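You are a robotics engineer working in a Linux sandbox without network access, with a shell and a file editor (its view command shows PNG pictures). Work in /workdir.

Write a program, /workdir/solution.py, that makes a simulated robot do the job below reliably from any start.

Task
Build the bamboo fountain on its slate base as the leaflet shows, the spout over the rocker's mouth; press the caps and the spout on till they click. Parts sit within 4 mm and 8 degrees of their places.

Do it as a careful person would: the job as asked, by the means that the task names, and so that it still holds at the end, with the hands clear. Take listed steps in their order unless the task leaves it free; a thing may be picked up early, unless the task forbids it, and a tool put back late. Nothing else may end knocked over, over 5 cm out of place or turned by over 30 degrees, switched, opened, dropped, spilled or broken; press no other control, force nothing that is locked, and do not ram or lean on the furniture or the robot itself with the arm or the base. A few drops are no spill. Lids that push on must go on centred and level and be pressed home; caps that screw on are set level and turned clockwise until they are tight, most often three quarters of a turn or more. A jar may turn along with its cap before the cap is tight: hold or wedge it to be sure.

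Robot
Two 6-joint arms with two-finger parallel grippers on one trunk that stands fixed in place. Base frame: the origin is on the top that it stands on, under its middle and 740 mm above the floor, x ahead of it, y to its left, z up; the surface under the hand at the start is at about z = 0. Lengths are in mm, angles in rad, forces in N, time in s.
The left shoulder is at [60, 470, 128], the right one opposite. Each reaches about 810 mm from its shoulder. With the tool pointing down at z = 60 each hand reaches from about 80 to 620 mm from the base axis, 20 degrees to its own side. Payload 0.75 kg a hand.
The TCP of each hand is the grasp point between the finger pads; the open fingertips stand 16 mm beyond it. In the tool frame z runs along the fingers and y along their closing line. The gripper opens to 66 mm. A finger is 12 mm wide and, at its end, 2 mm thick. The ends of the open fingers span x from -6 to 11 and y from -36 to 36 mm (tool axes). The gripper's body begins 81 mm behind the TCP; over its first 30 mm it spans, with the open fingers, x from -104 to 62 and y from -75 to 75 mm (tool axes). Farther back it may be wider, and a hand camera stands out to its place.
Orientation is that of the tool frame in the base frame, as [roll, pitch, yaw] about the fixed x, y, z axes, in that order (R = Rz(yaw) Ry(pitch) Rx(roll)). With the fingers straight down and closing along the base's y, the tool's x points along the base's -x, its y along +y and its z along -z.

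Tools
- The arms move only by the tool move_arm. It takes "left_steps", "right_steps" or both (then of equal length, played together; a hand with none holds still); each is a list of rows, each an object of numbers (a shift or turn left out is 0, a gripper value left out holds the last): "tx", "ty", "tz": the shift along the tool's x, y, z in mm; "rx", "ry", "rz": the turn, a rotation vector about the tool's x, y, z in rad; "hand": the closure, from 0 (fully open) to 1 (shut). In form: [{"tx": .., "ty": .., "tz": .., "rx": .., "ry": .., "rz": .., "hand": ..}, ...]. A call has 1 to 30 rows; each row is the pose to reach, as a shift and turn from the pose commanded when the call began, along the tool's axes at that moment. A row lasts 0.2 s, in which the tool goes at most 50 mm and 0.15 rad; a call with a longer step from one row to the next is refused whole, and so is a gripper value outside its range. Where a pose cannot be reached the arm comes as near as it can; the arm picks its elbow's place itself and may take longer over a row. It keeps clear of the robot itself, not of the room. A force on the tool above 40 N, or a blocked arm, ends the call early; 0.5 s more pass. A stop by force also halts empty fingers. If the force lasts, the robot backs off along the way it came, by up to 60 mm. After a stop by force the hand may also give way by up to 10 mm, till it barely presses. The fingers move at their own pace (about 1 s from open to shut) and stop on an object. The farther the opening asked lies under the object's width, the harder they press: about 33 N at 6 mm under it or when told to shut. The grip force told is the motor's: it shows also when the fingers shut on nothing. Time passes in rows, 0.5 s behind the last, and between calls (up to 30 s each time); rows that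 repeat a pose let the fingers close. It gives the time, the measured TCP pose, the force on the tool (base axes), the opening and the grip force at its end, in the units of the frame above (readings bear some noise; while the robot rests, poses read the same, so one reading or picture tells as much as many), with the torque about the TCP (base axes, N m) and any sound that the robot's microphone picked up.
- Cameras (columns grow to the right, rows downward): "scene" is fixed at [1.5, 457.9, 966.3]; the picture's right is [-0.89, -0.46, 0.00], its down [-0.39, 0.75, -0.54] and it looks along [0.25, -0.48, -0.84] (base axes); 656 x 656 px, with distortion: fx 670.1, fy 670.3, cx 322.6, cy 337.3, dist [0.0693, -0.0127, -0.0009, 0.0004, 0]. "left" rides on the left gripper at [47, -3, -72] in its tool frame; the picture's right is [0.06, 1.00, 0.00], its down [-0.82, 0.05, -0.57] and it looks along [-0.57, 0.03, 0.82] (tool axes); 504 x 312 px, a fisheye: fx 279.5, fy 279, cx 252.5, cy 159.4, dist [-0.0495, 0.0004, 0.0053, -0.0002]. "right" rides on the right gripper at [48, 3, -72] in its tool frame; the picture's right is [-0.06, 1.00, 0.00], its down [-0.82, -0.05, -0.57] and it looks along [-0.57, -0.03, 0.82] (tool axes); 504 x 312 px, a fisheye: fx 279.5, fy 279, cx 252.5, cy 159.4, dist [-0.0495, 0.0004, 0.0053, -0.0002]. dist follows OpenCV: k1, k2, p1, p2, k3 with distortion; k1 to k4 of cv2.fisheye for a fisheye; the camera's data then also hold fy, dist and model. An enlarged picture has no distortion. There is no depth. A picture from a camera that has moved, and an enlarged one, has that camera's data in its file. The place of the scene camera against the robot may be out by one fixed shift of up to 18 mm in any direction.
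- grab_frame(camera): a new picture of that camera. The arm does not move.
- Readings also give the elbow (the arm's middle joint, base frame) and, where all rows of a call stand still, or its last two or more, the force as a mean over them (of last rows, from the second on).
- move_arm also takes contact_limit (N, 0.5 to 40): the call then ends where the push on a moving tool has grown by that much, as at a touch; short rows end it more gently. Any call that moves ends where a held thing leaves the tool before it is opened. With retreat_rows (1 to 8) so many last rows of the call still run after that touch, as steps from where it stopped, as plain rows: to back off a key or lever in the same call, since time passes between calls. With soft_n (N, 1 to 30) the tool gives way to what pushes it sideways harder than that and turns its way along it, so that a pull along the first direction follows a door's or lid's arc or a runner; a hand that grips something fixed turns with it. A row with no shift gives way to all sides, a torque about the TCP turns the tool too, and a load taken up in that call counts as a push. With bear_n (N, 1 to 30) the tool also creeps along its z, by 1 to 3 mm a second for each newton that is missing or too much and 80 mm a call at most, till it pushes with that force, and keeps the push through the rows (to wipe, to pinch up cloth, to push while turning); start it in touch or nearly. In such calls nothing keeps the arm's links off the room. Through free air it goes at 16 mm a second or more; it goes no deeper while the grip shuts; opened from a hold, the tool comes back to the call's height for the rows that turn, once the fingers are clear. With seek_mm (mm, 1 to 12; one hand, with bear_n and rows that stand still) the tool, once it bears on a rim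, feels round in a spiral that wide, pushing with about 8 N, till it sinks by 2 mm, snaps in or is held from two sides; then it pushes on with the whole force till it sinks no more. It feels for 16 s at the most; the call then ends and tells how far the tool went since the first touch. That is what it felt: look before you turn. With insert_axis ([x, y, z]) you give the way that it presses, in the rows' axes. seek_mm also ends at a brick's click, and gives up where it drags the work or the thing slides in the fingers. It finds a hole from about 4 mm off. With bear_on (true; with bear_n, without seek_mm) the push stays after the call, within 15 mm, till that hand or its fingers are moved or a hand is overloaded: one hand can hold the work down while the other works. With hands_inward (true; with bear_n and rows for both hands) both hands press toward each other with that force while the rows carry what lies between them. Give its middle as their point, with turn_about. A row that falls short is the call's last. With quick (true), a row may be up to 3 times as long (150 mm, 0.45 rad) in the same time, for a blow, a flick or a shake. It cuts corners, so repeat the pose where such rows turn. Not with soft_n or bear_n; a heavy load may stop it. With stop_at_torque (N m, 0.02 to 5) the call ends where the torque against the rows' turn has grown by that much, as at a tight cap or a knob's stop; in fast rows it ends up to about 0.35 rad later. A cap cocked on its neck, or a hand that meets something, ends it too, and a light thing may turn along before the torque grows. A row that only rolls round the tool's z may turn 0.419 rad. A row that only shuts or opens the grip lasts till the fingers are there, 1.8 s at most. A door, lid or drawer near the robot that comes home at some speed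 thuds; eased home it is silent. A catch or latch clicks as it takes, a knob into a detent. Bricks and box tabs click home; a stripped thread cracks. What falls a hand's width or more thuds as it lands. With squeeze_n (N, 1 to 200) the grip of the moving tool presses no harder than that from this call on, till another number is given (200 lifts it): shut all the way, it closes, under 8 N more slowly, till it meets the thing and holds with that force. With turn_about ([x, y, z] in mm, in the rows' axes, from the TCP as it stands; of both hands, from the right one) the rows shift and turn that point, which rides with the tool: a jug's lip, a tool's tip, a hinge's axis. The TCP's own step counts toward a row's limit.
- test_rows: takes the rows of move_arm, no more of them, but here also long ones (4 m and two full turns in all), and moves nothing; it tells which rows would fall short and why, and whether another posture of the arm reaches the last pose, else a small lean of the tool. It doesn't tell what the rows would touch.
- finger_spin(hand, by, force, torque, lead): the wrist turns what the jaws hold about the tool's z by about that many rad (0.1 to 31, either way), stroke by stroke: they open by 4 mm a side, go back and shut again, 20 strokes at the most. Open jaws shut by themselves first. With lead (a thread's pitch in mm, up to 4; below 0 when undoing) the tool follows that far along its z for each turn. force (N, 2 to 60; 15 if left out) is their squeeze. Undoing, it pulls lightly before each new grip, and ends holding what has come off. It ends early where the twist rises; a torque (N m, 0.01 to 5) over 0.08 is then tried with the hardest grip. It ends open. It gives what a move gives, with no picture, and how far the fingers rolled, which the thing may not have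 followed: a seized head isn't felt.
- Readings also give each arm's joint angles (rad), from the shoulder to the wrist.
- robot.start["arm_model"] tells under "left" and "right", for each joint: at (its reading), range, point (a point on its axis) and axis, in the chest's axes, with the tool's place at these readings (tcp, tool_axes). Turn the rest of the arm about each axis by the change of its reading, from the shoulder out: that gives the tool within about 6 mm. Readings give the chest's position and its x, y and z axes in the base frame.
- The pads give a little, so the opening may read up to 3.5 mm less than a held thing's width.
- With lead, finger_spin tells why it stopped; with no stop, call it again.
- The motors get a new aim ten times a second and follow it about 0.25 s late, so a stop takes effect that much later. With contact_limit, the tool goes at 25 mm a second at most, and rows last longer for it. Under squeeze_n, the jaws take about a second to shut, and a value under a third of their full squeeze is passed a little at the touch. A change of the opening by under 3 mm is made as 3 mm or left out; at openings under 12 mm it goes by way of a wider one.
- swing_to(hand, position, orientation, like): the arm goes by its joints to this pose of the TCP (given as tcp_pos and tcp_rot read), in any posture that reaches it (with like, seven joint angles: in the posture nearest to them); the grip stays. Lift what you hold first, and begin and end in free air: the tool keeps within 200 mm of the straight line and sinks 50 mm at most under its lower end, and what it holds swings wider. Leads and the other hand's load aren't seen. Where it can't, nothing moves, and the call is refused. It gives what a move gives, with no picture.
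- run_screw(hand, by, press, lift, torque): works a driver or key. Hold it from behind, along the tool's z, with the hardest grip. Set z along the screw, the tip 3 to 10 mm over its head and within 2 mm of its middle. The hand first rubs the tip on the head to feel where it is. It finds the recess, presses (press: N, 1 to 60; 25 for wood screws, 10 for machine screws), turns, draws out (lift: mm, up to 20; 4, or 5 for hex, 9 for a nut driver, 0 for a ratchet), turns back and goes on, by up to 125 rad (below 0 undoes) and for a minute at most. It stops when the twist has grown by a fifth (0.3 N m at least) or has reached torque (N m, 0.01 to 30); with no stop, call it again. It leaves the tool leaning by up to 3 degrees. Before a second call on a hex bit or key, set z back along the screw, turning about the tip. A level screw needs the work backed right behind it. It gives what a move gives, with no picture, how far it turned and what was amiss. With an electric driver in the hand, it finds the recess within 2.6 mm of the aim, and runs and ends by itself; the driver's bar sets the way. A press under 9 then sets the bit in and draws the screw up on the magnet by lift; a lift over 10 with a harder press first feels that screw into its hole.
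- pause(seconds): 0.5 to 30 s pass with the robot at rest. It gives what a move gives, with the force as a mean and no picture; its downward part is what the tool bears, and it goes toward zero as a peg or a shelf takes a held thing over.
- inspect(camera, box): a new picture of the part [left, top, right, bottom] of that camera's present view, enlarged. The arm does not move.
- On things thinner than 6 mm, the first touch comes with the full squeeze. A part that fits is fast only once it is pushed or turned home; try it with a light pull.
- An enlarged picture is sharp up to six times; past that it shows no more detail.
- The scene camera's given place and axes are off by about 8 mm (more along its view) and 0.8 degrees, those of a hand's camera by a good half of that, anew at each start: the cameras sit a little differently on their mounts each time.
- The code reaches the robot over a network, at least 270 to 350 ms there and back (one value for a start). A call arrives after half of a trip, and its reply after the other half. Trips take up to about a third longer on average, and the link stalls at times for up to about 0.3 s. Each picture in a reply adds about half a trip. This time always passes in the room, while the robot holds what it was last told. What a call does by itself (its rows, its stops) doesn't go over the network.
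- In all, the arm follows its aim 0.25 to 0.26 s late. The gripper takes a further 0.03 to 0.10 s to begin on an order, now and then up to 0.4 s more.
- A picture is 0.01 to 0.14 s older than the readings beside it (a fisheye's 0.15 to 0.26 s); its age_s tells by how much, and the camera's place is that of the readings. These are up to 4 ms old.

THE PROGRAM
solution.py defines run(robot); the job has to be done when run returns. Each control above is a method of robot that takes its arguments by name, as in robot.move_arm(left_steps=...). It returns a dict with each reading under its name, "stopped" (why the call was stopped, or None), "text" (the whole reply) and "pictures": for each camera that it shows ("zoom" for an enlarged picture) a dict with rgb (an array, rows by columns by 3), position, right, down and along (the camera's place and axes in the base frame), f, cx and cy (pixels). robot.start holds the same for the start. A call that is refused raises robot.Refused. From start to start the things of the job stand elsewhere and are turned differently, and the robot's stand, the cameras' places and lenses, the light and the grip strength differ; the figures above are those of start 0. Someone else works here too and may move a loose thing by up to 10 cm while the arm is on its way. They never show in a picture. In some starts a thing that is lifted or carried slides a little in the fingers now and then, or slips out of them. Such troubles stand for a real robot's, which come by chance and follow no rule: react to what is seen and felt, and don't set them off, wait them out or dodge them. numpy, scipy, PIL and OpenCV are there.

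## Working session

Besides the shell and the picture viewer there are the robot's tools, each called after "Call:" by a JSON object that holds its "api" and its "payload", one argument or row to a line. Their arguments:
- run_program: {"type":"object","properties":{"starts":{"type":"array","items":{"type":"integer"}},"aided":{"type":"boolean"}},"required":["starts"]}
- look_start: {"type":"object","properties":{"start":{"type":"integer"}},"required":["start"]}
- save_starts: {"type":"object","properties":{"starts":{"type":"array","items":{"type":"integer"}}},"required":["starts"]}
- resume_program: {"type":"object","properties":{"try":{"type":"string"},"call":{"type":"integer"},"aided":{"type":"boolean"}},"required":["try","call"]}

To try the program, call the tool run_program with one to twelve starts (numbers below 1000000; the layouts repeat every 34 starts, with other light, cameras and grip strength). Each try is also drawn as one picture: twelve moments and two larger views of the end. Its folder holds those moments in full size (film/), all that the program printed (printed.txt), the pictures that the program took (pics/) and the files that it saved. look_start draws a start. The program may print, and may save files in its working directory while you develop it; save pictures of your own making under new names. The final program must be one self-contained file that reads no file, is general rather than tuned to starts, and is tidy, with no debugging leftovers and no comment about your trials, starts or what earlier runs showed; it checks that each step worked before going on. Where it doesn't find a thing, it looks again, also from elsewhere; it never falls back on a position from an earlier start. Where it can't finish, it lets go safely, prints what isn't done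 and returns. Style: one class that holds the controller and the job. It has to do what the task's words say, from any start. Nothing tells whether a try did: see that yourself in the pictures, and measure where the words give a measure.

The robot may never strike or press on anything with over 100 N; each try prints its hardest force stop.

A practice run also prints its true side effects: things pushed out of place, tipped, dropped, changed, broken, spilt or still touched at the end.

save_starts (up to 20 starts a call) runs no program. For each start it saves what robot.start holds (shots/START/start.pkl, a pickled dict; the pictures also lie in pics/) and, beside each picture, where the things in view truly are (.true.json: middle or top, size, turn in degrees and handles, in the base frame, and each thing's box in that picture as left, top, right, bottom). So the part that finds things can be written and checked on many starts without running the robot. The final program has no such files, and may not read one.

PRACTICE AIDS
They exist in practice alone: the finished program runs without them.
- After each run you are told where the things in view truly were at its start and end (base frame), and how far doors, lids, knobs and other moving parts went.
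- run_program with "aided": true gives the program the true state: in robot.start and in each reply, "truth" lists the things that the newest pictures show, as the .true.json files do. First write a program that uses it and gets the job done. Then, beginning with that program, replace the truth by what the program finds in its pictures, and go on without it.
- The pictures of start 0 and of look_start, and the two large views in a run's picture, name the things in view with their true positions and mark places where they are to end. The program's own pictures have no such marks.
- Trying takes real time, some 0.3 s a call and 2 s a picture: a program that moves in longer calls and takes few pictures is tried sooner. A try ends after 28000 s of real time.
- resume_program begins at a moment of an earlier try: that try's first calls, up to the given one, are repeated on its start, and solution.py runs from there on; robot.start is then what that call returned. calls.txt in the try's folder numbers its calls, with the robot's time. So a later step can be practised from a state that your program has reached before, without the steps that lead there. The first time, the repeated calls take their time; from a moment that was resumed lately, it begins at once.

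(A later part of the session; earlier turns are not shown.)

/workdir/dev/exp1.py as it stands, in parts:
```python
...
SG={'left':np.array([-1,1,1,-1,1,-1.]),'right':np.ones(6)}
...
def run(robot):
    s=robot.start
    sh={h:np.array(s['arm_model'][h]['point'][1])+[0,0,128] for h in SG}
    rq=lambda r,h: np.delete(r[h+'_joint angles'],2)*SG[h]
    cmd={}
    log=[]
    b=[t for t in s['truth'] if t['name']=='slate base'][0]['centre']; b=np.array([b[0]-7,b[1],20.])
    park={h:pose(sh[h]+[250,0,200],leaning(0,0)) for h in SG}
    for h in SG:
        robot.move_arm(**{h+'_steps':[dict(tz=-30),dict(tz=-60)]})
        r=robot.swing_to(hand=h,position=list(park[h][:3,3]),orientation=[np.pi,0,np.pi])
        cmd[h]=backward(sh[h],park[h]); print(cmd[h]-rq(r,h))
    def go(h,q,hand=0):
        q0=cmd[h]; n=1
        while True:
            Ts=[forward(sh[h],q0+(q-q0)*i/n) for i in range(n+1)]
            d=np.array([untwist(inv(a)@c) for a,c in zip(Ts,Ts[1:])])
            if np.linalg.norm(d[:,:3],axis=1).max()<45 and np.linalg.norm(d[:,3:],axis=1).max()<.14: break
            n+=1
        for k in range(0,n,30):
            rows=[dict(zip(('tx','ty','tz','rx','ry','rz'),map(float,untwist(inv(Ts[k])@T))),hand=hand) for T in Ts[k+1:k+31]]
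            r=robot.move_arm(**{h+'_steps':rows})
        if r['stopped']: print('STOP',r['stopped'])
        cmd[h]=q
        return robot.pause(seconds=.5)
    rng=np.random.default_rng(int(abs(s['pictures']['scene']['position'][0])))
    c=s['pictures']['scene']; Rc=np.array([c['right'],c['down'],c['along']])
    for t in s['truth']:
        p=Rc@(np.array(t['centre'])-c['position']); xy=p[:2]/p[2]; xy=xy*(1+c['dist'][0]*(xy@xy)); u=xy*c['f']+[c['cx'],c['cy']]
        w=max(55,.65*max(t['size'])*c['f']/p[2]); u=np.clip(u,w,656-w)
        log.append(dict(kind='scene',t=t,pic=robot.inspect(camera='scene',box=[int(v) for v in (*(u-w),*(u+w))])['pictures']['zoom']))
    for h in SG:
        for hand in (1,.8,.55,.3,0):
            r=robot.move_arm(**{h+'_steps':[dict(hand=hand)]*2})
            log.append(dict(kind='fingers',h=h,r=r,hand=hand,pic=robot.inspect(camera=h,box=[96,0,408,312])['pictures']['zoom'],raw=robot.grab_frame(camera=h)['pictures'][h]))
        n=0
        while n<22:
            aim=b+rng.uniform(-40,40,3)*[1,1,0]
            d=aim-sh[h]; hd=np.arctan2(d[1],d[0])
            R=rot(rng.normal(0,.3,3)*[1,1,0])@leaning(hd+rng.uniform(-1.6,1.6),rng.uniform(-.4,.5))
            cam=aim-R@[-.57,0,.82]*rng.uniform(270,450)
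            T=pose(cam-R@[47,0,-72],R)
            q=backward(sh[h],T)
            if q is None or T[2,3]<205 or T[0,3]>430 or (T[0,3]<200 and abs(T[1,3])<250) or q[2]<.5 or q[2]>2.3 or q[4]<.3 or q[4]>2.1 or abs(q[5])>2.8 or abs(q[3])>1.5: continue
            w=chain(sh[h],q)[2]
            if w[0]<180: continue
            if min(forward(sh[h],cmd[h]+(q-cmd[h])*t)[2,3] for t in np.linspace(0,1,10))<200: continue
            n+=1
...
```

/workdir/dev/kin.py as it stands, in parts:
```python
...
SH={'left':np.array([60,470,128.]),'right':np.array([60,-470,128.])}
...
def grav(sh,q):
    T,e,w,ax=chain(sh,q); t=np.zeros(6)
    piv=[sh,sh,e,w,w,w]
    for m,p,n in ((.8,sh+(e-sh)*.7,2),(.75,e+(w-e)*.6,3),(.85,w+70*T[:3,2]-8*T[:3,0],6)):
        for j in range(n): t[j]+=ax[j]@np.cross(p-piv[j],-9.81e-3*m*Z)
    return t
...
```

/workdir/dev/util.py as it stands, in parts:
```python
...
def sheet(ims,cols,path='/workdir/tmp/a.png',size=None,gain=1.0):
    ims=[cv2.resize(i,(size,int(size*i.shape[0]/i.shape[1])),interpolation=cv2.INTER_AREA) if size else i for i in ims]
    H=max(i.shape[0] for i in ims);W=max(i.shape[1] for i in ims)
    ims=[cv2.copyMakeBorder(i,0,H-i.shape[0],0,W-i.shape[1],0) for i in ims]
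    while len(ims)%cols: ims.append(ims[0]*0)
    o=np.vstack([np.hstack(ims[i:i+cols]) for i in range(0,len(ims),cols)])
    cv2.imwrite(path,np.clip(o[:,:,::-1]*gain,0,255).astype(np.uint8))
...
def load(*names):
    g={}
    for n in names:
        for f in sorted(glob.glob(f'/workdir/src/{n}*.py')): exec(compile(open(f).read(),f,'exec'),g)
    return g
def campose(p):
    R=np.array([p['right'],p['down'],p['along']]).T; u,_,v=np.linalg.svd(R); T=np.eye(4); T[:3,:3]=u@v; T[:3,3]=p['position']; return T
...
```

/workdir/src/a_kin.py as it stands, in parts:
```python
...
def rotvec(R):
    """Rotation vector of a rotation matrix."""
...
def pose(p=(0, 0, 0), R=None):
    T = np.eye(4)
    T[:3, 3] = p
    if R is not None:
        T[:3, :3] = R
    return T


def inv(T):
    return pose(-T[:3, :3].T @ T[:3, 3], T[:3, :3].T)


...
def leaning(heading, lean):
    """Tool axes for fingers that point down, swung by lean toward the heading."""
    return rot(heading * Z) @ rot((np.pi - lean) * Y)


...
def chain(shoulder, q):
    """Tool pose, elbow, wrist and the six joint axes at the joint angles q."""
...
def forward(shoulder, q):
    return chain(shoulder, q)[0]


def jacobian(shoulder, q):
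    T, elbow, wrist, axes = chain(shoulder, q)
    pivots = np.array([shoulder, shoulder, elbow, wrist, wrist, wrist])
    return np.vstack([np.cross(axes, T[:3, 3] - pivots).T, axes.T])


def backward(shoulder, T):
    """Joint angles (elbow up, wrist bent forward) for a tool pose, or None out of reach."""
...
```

```bash
cd /workdir; cat runs/006_start5/out.txt
```

```text
dither 6.1 [ 1 19 15  0  0 -5] [ -2.2  -0.8 -13. ] [3.8, 3.4, -0.5]
tiny 7.1 [ 1 19 15  0  0 -5] [ -2.2  -0.8 -13. ] [4.3, 3.3, 0.9]
tiny 8.2 [ 1 19 15  0  0 -5] [ -2.2  -0.8 -13. ] [4.2, 3.7, -0.3]
tiny 9.3 [ 1 19 15  0  0 -5] [ -2.2  -0.8 -13. ] [4.0, 3.5, 0.0]
tiny 10.3 [ 1 19 15  0  0 -5] [ -2.2  -0.8 -13. ] [3.5, 3.3, 0.9]
tiny 11.3 [ 1 19 15  0  0 -5] [ -2.2  -0.8 -13. ] [3.7, 3.8, 0.0]
tiny 12.4 [ 1 19 15  0  0 -5] [ -2.2  -0.8 -13. ] [4.1, 3.8, 0.8]
.3 13.5 [ 1 19 15  0  0 -5] [ -2.2  -0.8 -13. ] [-0.3, 0.9, -3.0]
.3 14.5 [ 1 19 15  0  2 -5] [ -2.4  -1.  -13. ] [-2.5, -1.9, -4.8]
.3 15.6 [ 1 19 15  0  2 -5] [ -2.4  -1.  -13. ] [-3.0, -2.5, -2.9]
.3 16.6 [ 1 19 15  0  2 -5] [ -2.4  -1.  -13. ] [2.2, 2.6, -0.2]
.3 17.6 [ 1 19 15  0  0 -5] [ -2.2  -0.8 -13. ] [2.3, 3.0, -1.8]
.3 18.7 [ 1 19 15  0  0 -5] [ -2.1  -0.8 -13. ] [4.2, 2.7, -0.6]
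1 19.8 [ 1 19 15  0  0 -5] [ -2.1  -0.8 -13. ] [-2.2, -2.1, -3.2]
1 21.0 [ 1 19 15  0 -1 -3] [ -1.9  -0.6 -13. ] [-0.5, -0.3, -2.3]
1 22.1 [ 1 19 14  0  2 -2] [ -2.3  -0.9 -12.6] [-5.2, -4.6, -4.3]
1 23.1 [ 1 19 14  0  2 -2] [ -2.2  -0.9 -12.6] [1.2, -0.4, -1.0]
1 24.2 [ 1 19 14  0  2 -2] [ -2.2  -0.8 -12.6] [-4.3, -3.2, -3.8]
pause 25.6 [ 1 19 14  0  2 -2] [ -2.2  -0.8 -12.6] [-3.0, -2.4, -3.5]
hold 26.6 [ 1 19 14  0  2 -2] [ -2.2  -0.8 -12.6] [-3.7, -3.2, -3.5]
1 27.8 [ 1 19 14  0  2 -2] [ -2.2  -0.8 -12.6] [-0.7, 0.1, -1.7]
pause 29.1 [ 1 19 14  0  2 -2] [ -2.2  -0.8 -12.6] [-0.6, -1.2, -1.1]
hold 30.1 [ 1 19 14  0  2 -2] [ -2.2  -0.8 -12.6] [-0.1, 0.1, -0.8]
1x3 31.6 [ 1 19 14  0  2 -2] [ -2.2  -0.8 -12.6] [-5.1, -3.8, -5.0]
1x3 33.0 [ 1 19 14  0  2 -2] [ -2.2  -0.8 -12.6] [-0.4, -0.3, -1.0]
1x3 34.5 [ 1 19 10  0  2 -2] [ -1.7  -0.7 -11.6] [-5.7, -3.0, -4.9]
1x3 35.9 [ 1 19 10  0  2 -2] [ -1.8  -0.8 -11.6] [-2.7, -2.3, -2.5]
1x3 37.3 [ 1 19  8  0  4 -2] [ -1.6  -0.6 -11.2] [-4.9, -4.2, -3.8]
1x3 38.8 [ 1 19 10  0  2 -2] [ -1.6  -0.6 -11.2] [0.6, 1.3, -0.4]
ramp0.4 39.8 [ 1 19  8  0  4 -2] [ -1.6  -0.6 -11.2] [-5.6, -3.8, -5.1]
ramp0.8 40.8 [ 1 19  8  0  4 -2] [ -1.6  -0.6 -11.2] [-5.2, -4.3, -3.7]
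ramp1.2 41.9 [ 1 19  8  0  4 -2] [ -1.6  -0.6 -11.2] [-4.8, -4.1, -4.8]
ramp1.6 43.0 [ 1 19  8  0  4 -2] [ -1.6  -0.6 -11.2] [-5.3, -4.8, -2.9]
ramp2.0 44.0 [ 1 19  3  0  6 -2] [-0.9  0.4 -9.4] [-7.5, -6.3, -3.4]
ramp2.4 45.0 [ 1 19  3  0  6 -2] [-0.9  0.4 -9.4] [-6.9, -5.8, -4.5]
ramp2.8 46.1 [ 1 19  3  0  6 -2] [-0.9  0.4 -9.4] [-8.3, -6.2, -4.0]
ramp3.2 47.1 [ 1 19  3  0  6 -2] [-0.9  0.4 -9.4] [-7.9, -5.6, -3.4]
ramp3.6 48.2 [ 1 21  0  0  6 -2] [-0.4  0.7 -8.9] [-9.5, -5.3, -4.0]
ramp4.0 49.2 [ 1 21  0  0  6 -2] [-0.4  0.7 -8.9] [-8.9, -7.0, -4.0]
ramp4.4 50.3 [-1 24 -4  0  6 -2] [ 1.   0.2 -9.3] [-8.8, -6.4, -4.1]
ramp4.8 51.4 [ -1  27 -11   0   9  -2] [ 1.9  0.8 -8.7] [-9.9, -5.4, -3.9]
ramp5.2 52.4 [ -1  27 -11   0   9  -2] [ 1.9  0.8 -8.7] [-8.5, -5.6, -3.9]
ramp5.6 53.4 [ -1  27 -11   0   9  -2] [ 1.9  0.8 -8.7] [-8.5, -5.6, -4.8]
ramp6.0 54.5 [ -1  27 -11   0   9  -2] [ 1.9  0.8 -8.7] [-10.5, -6.2, -3.0]
ramp6.4 55.5 [ -6  29 -11   0   9  -5] [ 3.3 -0.6 -9.3] [-8.0, -6.8, -4.3]
ramp6.8 56.5 [ -6  29 -14   0  11  -7] [ 3.7 -0.3 -8.8] [-7.9, -6.6, -3.9]
ramp7.2 57.6 [ -6  33 -19   0  13  -7] [ 4.5 -0.3 -8.2] [-9.4, -5.8, -5.0]
ramp7.6 58.7 [ -6  33 -19   0  13  -7] [ 4.5 -0.2 -8.2] [-8.6, -6.3, -3.7]
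ramp8.0 59.7 [ -6  33 -19   0  13  -7] [ 4.5 -0.2 -8.2] [-8.2, -5.5, -4.5]
down 64.2 [-6 31 -4  0  6 -3] [  2.9  -1.2 -12.4] [8.7, 7.3, 3.0]
down 68.6 [-4 31 -9  0  7 -2] [  2.8   0.  -11.2] [8.7, 5.8, 2.6]
down 73.0 [-4 31 -7  0  6 -2] [  2.7  -0.1 -11.7] [8.6, 5.8, 3.0]
down 77.5 [-4 31 -4  0  4 -2] [  2.3  -0.5 -12.6] [9.5, 6.0, 3.0]
downfast 79.0 [-4 29 -6  0  6 -2] [  2.6  -0.5 -11.5] [8.5, 5.2, 3.0]
downfast 80.5 [-4 29 -9  0  7 -2] [  2.8   0.  -10.3] [7.2, 6.1, 2.0]
downfast 81.9 [-4 29 -6  0  6 -2] [  2.3  -0.8 -11.2] [8.3, 5.8, 2.9]
downfast 83.4 [ -4  29 -13   0   9  -2] [ 2.6  0.1 -9.2] [7.7, 5.8, 3.4]
```

```bash
cd /workdir; python3 - <<'E'
s=open('dev/exp1.py').read()
a=s.index("    c=s['pictures']['scene']")
s=s[:a]+'''    for h in SG:
        for t in s['truth']:
            aim=np.array(t['centre'])
            if t['name']=='slate base' or (aim[1]>0)!=(h=='left'): continue
            n=0
            for _ in range(3000):
                d=aim-sh[h]; hd=np.arctan2(d[1],d[0])
                R=leaning(hd+rng.uniform(-2.2,2.2),(-.4,0,.3,.55,.6)[n]+rng.normal(0,.05))
                dist=rng.uniform(230,330 if n<3 else 450)
                cam=aim-R@[-.4,0,.916]*dist
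                T=pose(cam-R@[47,0,-72],R)
                q=backward(sh[h],T)
                if q is None or T[2,3]<200 or T[0,3]>430 or T[1,3]>500 or (T[0,3]<200 and abs(T[1,3])<250) or q[2]<.5 or q[2]>2.3 or q[4]<.3 or q[4]>2.1 or abs(q[5])>2.8 or abs(q[3])>1.5: continue
                w=chain(sh[h],q)[2]
                if w[0]<150 or w[1]>520 or w[0]>480: continue
                if min(forward(sh[h],cmd[h]+(q-cmd[h])*t)[2,3] for t in np.linspace(0,1,10))<195: continue
                r=go(h,q); w=max(48,18+.55*max(t['size'])*279/dist); v=max(w,104)
                log.append(dict(kind='view',t=t,h=h,cmd=q,r=r,pic=robot.inspect(camera=h,box=[int(k) for k in (252-w,v-w,252+w,v+w)])['pictures']['zoom']))
                n+=1
                if n==5: break
        go(h,backward(sh[h],park[h]))
    h='right'; spot=np.array([480,-560,0.]) if b[1]>0 else np.array([540,-600,0.])
    for lean in (0,.6):
        R=leaning(-.2,lean); P=lambda z: backward(sh[h],pose(spot+[0,0,z],R))
        go(h,P(200),1); go(h,P(70),1)
        for z in range(50,-6,-5): log.append(dict(kind='press',z=z,lean=lean,cmd=P(z),r=go(h,P(z),1)))
        for j in range(6):
            for sg in (1,-1):
                q=P(0)+np.eye(6)[j]*sg*.015; log.append(dict(kind='press',z=j,lean=lean,cmd=q,r=go(h,q,1)))
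        go(h,P(70),1);go(h,P(200),1)
    pickle.dump(dict(log=log,start=s,b=b),open('log.pkl','wb'))
'''
open('dev/exp4.py','w').write(s.replace("; print(cmd[h]-rq(r,h))",""))
E
cat src/a_kin.py dev/exp4.py > solution.py
```

```text
(no output)
```

Call:
{"api": "run_program", "payload": {
  "starts": [0,5],
  "aided": true
}}

```text
start 0: the program ran to its end; ended at 385 s after 270 calls; force stops 0; side effects: none; picture: runs/007_start0/film.png
truly, at the start (base frame, mm): catch bowl middle [314.0, -642.0, 15.0], turned 52.0 degrees; knocking stone middle [656.0, -410.0, 18.0], turned 152.0 degrees; forked post middle [509.0, 248.0, 14.0], turned 151.0 degrees; forked post middle [395.0, 312.0, 14.0], turned -121.0 degrees; bamboo rocker middle [470.0, -446.0, 15.0], turned -91.0 degrees; bamboo column middle [279.0, -469.0, 50.0], turned -143.0 degrees; corded collar middle [226.0, -233.0, 7.0], turned 105.0 degrees; short cane middle [155.0, 319.0, 33.0], turned 85.0 degrees; medium cane middle [285.0, 193.0, 48.0], turned -90.0 degrees; long cane middle [285.0, 147.0, 57.0], turned -90.0 degrees; longest cane middle [285.0, 239.0, 66.0], turned -90.0 degrees; fence rail middle [127.0, 92.0, 6.0], turned 42.0 degrees; post cap middle [362.0, -422.0, 11.0], turned 83.0 degrees; post cap middle [143.0, -229.0, 11.0], turned 39.0 degrees; bamboo spout middle [138.0, -108.0, 12.0], turned 146.0 degrees; slate base middle [357.0, -120.0, 80.0], turned -90.0 degrees
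truly, at the end (base frame, mm): catch bowl middle [314.0, -642.0, 15.0], turned 52.0 degrees; knocking stone middle [656.0, -410.0, 18.0], turned 152.0 degrees; forked post middle [509.0, 248.0, 14.0], turned 151.0 degrees; forked post middle [395.0, 312.0, 14.0], turned -121.0 degrees; bamboo rocker middle [470.0, -446.0, 15.0], turned -91.0 degrees; bamboo column middle [279.0, -469.0, 50.0], turned -143.0 degrees; corded collar middle [226.0, -233.0, 7.0], turned 105.0 degrees; short cane middle [155.0, 319.0, 33.0], turned 85.0 degrees; medium cane middle [285.0, 193.0, 48.0], turned -90.0 degrees; long cane middle [285.0, 147.0, 57.0], turned -90.0 degrees; longest cane middle [285.0, 239.0, 66.0], turned -90.0 degrees; fence rail middle [127.0, 92.0, 6.0], turned 42.0 degrees; post cap middle [362.0, -422.0, 11.0], turned 83.0 degrees; post cap middle [143.0, -229.0, 11.0], turned 39.0 degrees; bamboo spout middle [138.0, -108.0, 12.0], turned 146.0 degrees; bamboo holder middle [320.0, 170.0, 11.0], turned -90.0 degrees
STOP stopped in row 5 (left hand): the arm was blocked (upper arm on something outside); the commanded pose is now the measured one
STOP stopped in row 12 (left hand): the arm was blocked (upper arm on something outside); the commanded pose is now the measured one
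STOP stopped in row 4 (left hand): the arm was blocked (forearm on something outside); the commanded pose is now the measured one

start 5: the program ran to its end; ended at 394 s after 270 calls; force stops 1, the hardest at 50 N; side effects: none; picture: runs/007_start5/film.png
truly, at the start (base frame, mm): catch bowl middle [356.0, -143.0, 15.0], turned 7.0 degrees; knocking stone middle [58.0, -302.0, 18.0], turned 133.0 degrees; forked post middle [482.0, 110.0, 14.0], turned -157.0 degrees; forked post middle [424.0, 530.0, 14.0], turned 72.0 degrees; bamboo rocker middle [487.0, -200.0, 15.0], turned -108.0 degrees; bamboo column middle [58.0, -216.0, 50.0], turned -69.0 degrees; corded collar middle [150.0, 88.0, 7.0], turned -57.0 degrees; short cane middle [236.0, 148.0, 33.0], turned 156.0 degrees; medium cane middle [310.0, 355.0, 48.0], turned -74.0 degrees; long cane middle [322.0, 310.0, 57.0], turned -74.0 degrees; longest cane middle [297.0, 399.0, 66.0], turned -74.0 degrees; fence rail middle [111.0, 344.0, 6.0], turned 178.0 degrees; post cap middle [349.0, -237.0, 11.0], turned 160.0 degrees; post cap middle [389.0, -402.0, 11.0], turned -114.0 degrees; bamboo spout middle [474.0, 279.0, 12.0], turned -99.0 degrees; slate base middle [357.0, 80.0, 80.0], turned -90.0 degrees
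truly, at the end (base frame, mm): catch bowl middle [356.0, -143.0, 15.0], turned 7.0 degrees; forked post middle [482.0, 110.0, 14.0], turned -157.0 degrees; forked post middle [424.0, 530.0, 14.0], turned 72.0 degrees; bamboo rocker middle [487.0, -200.0, 15.0], turned -108.0 degrees; bamboo column middle [58.0, -216.0, 50.0], turned -69.0 degrees; corded collar middle [150.0, 88.0, 7.0], turned -57.0 degrees; short cane middle [236.0, 148.0, 33.0], turned 156.0 degrees; medium cane middle [310.0, 355.0, 48.0], turned -74.0 degrees; long cane middle [322.0, 310.0, 57.0], turned -74.0 degrees; longest cane middle [297.0, 399.0, 66.0], turned -74.0 degrees; fence rail middle [111.0, 344.0, 6.0], turned 178.0 degrees; post cap middle [349.0, -237.0, 11.0], turned 160.0 degrees; post cap middle [389.0, -402.0, 11.0], turned -114.0 degrees; bamboo spout middle [474.0, 279.0, 12.0], turned -99.0 degrees; bamboo holder middle [350.0, 342.0, 11.0], turned -74.0 degrees
STOP stopped in row 1 (right hand): the force on the tool passed its limit at 50 N (the readings are from after the stop); the commanded pose is now the measured one
```

```bash
cd /workdir/dev; cat > k3.py <<'E'
from kin import *
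ims={}
for s in (0,5):
    L=pickle.load(open(f'../runs/007_start{s}/log.pkl','rb'))['log']
    P=[l for l in L if l['kind']=='press']; h='right'
    Q=np.array([np.delete(l['r'][h+'_joint angles'],2) for l in P]); E=np.array([l['cmd'] for l in P])-Q
    tau=np.array([jacobian(SH[h],q).T@np.r_[np.array(l['r'][h+'_mean force'])*1e-3,l['r'][h+'_moment']] for l,q in zip(P,Q)]); G=np.array([grav(SH[h],q) for q in Q])
    if s==5:
        for l in P[:12]+P[24:36]: print(l['z'],l['r'][h+'_tcp_pos'],l['r'][h+'_mean force'],l['r']['stopped'])
    for j in range(6):
        A=np.c_[E[:,j],np.arange(len(E))<24,np.arange(len(E))>=24]; c=np.linalg.lstsq(A,tau[:,j],rcond=None)[0]; print(j,c,(A@c-tau[:,j]).std(),tau[:,j].std(),G[[5,30],j])
    for l in L:
        if l['kind']=='view': ims.setdefault(l['t']['name'],[]).append(l['pic']['rgb'])
print({k:len(v) for k,v in ims.items()})
sheet([ims[k][i][80:424,80:424] for k,i in [('bamboo spout',0),('bamboo spout',2),('bamboo spout',-1),('bamboo spout',-2),('bamboo spout',-3),('forked post',0),('forked post',-1),('forked post',-5),('short cane',-1),('fence rail',0),('catch bowl',-1),('knocking stone',-1),('corded collar',-1),('post cap',-1)]]+[cv2.resize(ims['bamboo rocker'][0],(344,344))],5,gain=1.2)
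E
python3 k3.py
```

```text
0 [-62.667  -0.176  -0.283] 0.23562617137537728 0.3666990596667419 [0. 0.]
1 [-247.38    -5.813   -4.4  ] 1.1748970345965966 4.447721710268052 [8.307 6.739]
2 [-147.935   -1.693   -0.638] 0.8856254781595413 1.3356907304574006 [3.578 3.206]
3 [-4.313  0.199  0.232] 0.11014070042613705 0.12935045327724348 [-0.001 -0.022]
4 [-68.983  -0.298  -1.103] 0.5910235997874941 1.5160092731418517 [0.059 0.367]
5 [-0.334  0.047 -0.014] 0.050800745538062 0.05673780448608294 [-0. -0.]
50 [478.9, -554.8, 47.4] [0.46, 0.35, 2.83] None
45 [480.4, -555.3, 42.4] [1.89, 0.5, 3.27] None
40 [480.2, -556.9, 37.5] [1.68, 0.19, 3.4] None
35 [479.5, -556.5, 31.7] [1.91, -0.02, 3.13] None
30 [480.0, -557.0, 26.8] [2.01, 0.48, 3.11] None
25 [479.6, -557.2, 22.0] [1.99, -0.02, 3.06] None
20 [479.8, -557.8, 16.3] [1.3, 0.39, 3.05] None
15 [479.8, -557.6, 15.8] [2.58, 0.08, 12.47] None
10 [479.7, -557.6, 15.8] [-1.8, 0.57, 19.49] None
5 [479.7, -557.5, 15.7] [-5.34, 1.59, 26.71] None
0 [479.6, -557.5, 15.6] [-9.54, 2.35, 37.09] None
-5 [479.6, -558.9, 15.9] [3.13, -1.19, 1.95] None
50 [483.1, -557.6, 75.3] [1.48, -1.16, 3.51] None
45 [482.3, -557.6, 71.1] [1.18, -0.79, 3.88] None
40 [482.4, -557.7, 66.4] [1.36, -1.14, 3.68] None
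35 [482.3, -557.7, 61.4] [1.52, -0.88, 3.54] None
30 [482.0, -557.5, 55.4] [0.86, -0.53, 3.37] None
25 [482.5, -557.1, 50.3] [1.75, 1.05, 3.62] None
20 [482.8, -557.3, 46.5] [2.03, -0.03, 3.85] None
15 [482.2, -557.1, 40.8] [1.58, -0.45, 3.64] None
10 [482.6, -557.4, 35.8] [2.07, -1.02, 3.15] None
5 [483.0, -557.5, 30.7] [1.78, -0.47, 3.42] None
0 [482.7, -557.4, 26.0] [1.42, -1.31, 3.97] None
-5 [482.3, -557.3, 21.4] [1.74, -1.34, 3.51] None
0 [-21.158  -0.092  -0.201] 0.28254632384197015 0.29618891218109034 [0. 0.]
1 [22.012 -2.161 -2.057] 2.724830979422532 2.792390892408054 [7.036 5.289]
2 [-28.122  -0.7    -0.665] 1.4557938699893007 1.4718600882630863 [3.315 3.155]
3 [-0.127  0.017  0.006] 0.10503304110447234 0.10574795741764785 [ 0.    -0.002]
4 [ 0.424  0.09  -0.367] 0.6654635380977949 0.7059668332615071 [0.059 0.39 ]
5 [ 0.068 -0.008  0.005] 0.04798310502335326 0.04814380810165494 [-0. -0.]
{'forked post': 10, 'short cane': 10, 'medium cane': 10, 'long cane': 10, 'longest cane': 10, 'catch bowl': 10, 'bamboo column': 5, 'corded collar': 5, 'post cap': 20, 'fence rail': 5, 'knocking stone': 5}Traceback (most recent call last):
  File "/workdir/dev/k3.py", line 15, in <module>
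    sheet([ims[k][i][80:424,80:424] for k,i in [('bamboo spout',0),('bamboo spout',2),('bamboo spout',-1),('bamboo spout',-2),('bamboo spout',-3),('forked post',0),('forked post',-1),('forked post',-5),('short cane',-1),('fence rail',0),('catch bowl',-1),('knocking stone',-1),('corded collar',-1),('post cap',-1)]]+[cv2.resize(ims['bamboo rocker'][0],(344,344))],5,gain=1.2)
           ~~~^^^
KeyError: 'bamboo spout'
```

View /workdir/tmp/a.png

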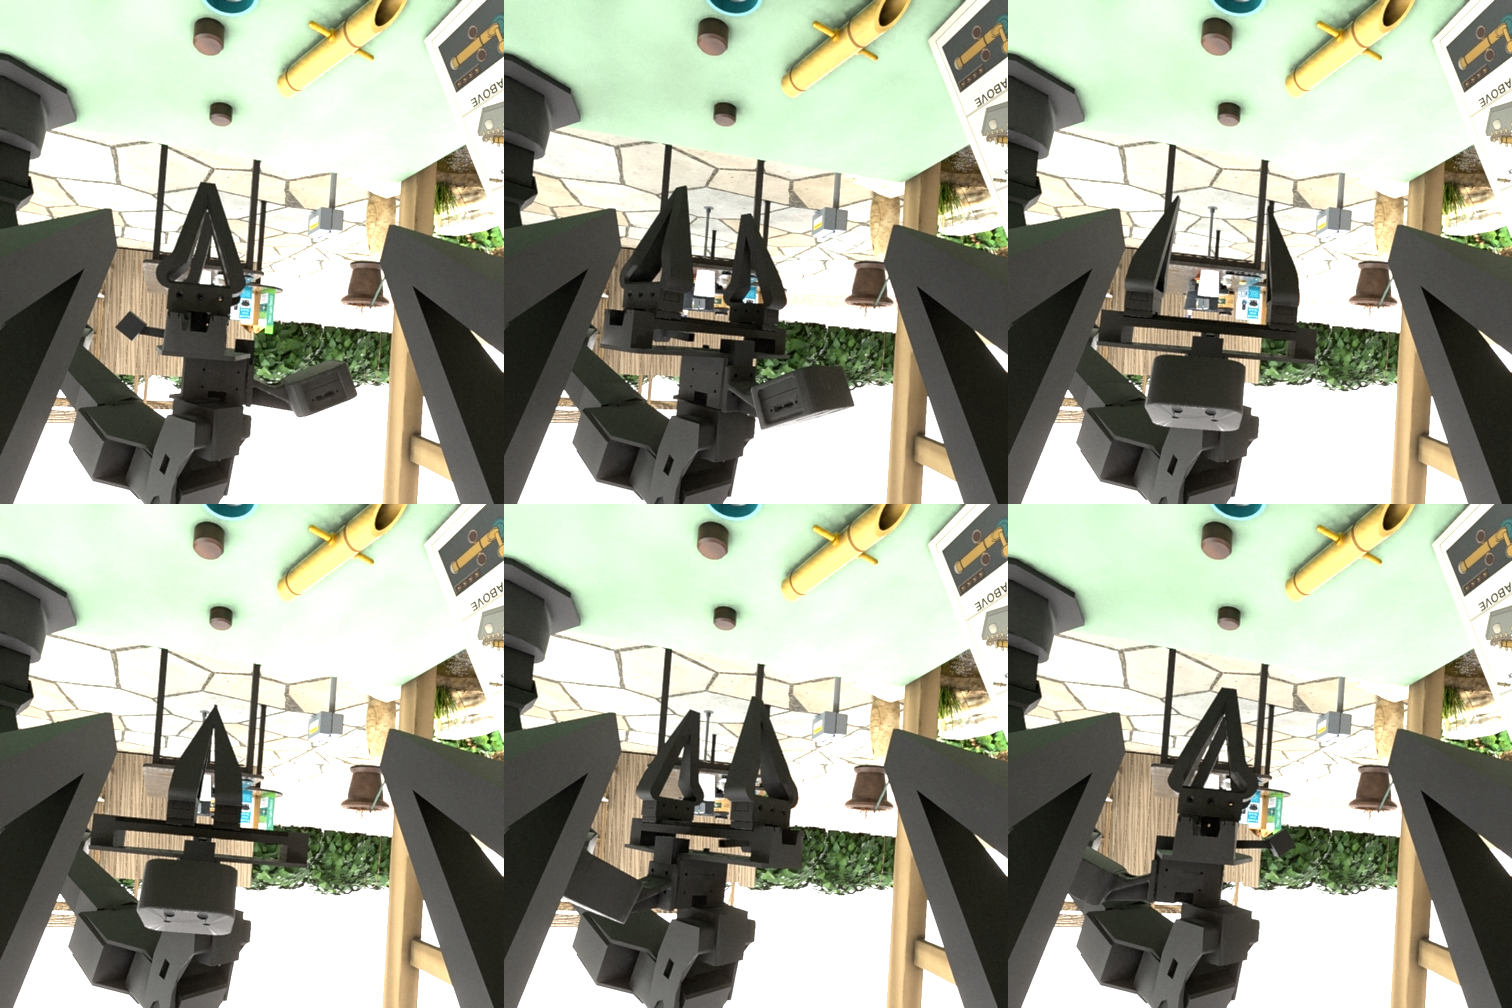

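```bash
cd /workdir/dev; cat > k4.py <<'E'
from kin import *
ims={}
for s in (0,5):
    L=pickle.load(open(f'../runs/007_start{s}/log.pkl','rb'))['log']
    for l in L:
        if l['r']['stopped'] and s==0: print(l['r']['left_elbow'],l['r']['left_tcp_pos'],l['r']['left_joint angles'])
        if l['kind']=='view': ims.setdefault(l['t']['name'],[]).append(l['pic']['rgb'])
sheet([ims[k][i][80:424,80:424] for k,i in [('forked post',-2),('forked post',-1),('forked post',-5),('short cane',-1),('fence rail',0),('catch bowl',-1),('knocking stone',-1),('corded collar',-1),('post cap',-1),('bamboo column',-1)]],5,gain=1.2)
out=[]
for s,y0,x0 in ((3,30,350),(4,30,350),(12,80,350)):
    p=pickle.load(open(f'../shots/{s}/start.pkl','rb'))['pictures']['scene']; im=p['rgb'].copy(); C=inv(campose(p))
    pr=lambda P: cv2.projectPoints(np.array(P,float)+[x0,y0,0],rotvec(C),C[:3,3],np.array([[p['f'],0,p['cx']],[0,p['fy'],p['cy']],[0,0,1]]),np.array(p['dist']))[0].reshape(-1,2).astype(np.int32)
    cv2.polylines(im,[pr([[-350,650,0],[450,650,0],[450,-650,0],[-350,-650,0]])],True,(255,0,0))
    cv2.polylines(im,[pr([[220,190,0],[320,190,240],[320,-190,240],[220,-190,0]])],True,(255,0,255))
    for z in (-740,0,1000): cv2.polylines(im,[pr([[x,750,z] for x in range(-500,600,50)])],False,(0,255,255))
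    out.append(im)
sheet(out,3,'../tmp/b.png')
E
python3 k4.py
```

```text
(no output)
```

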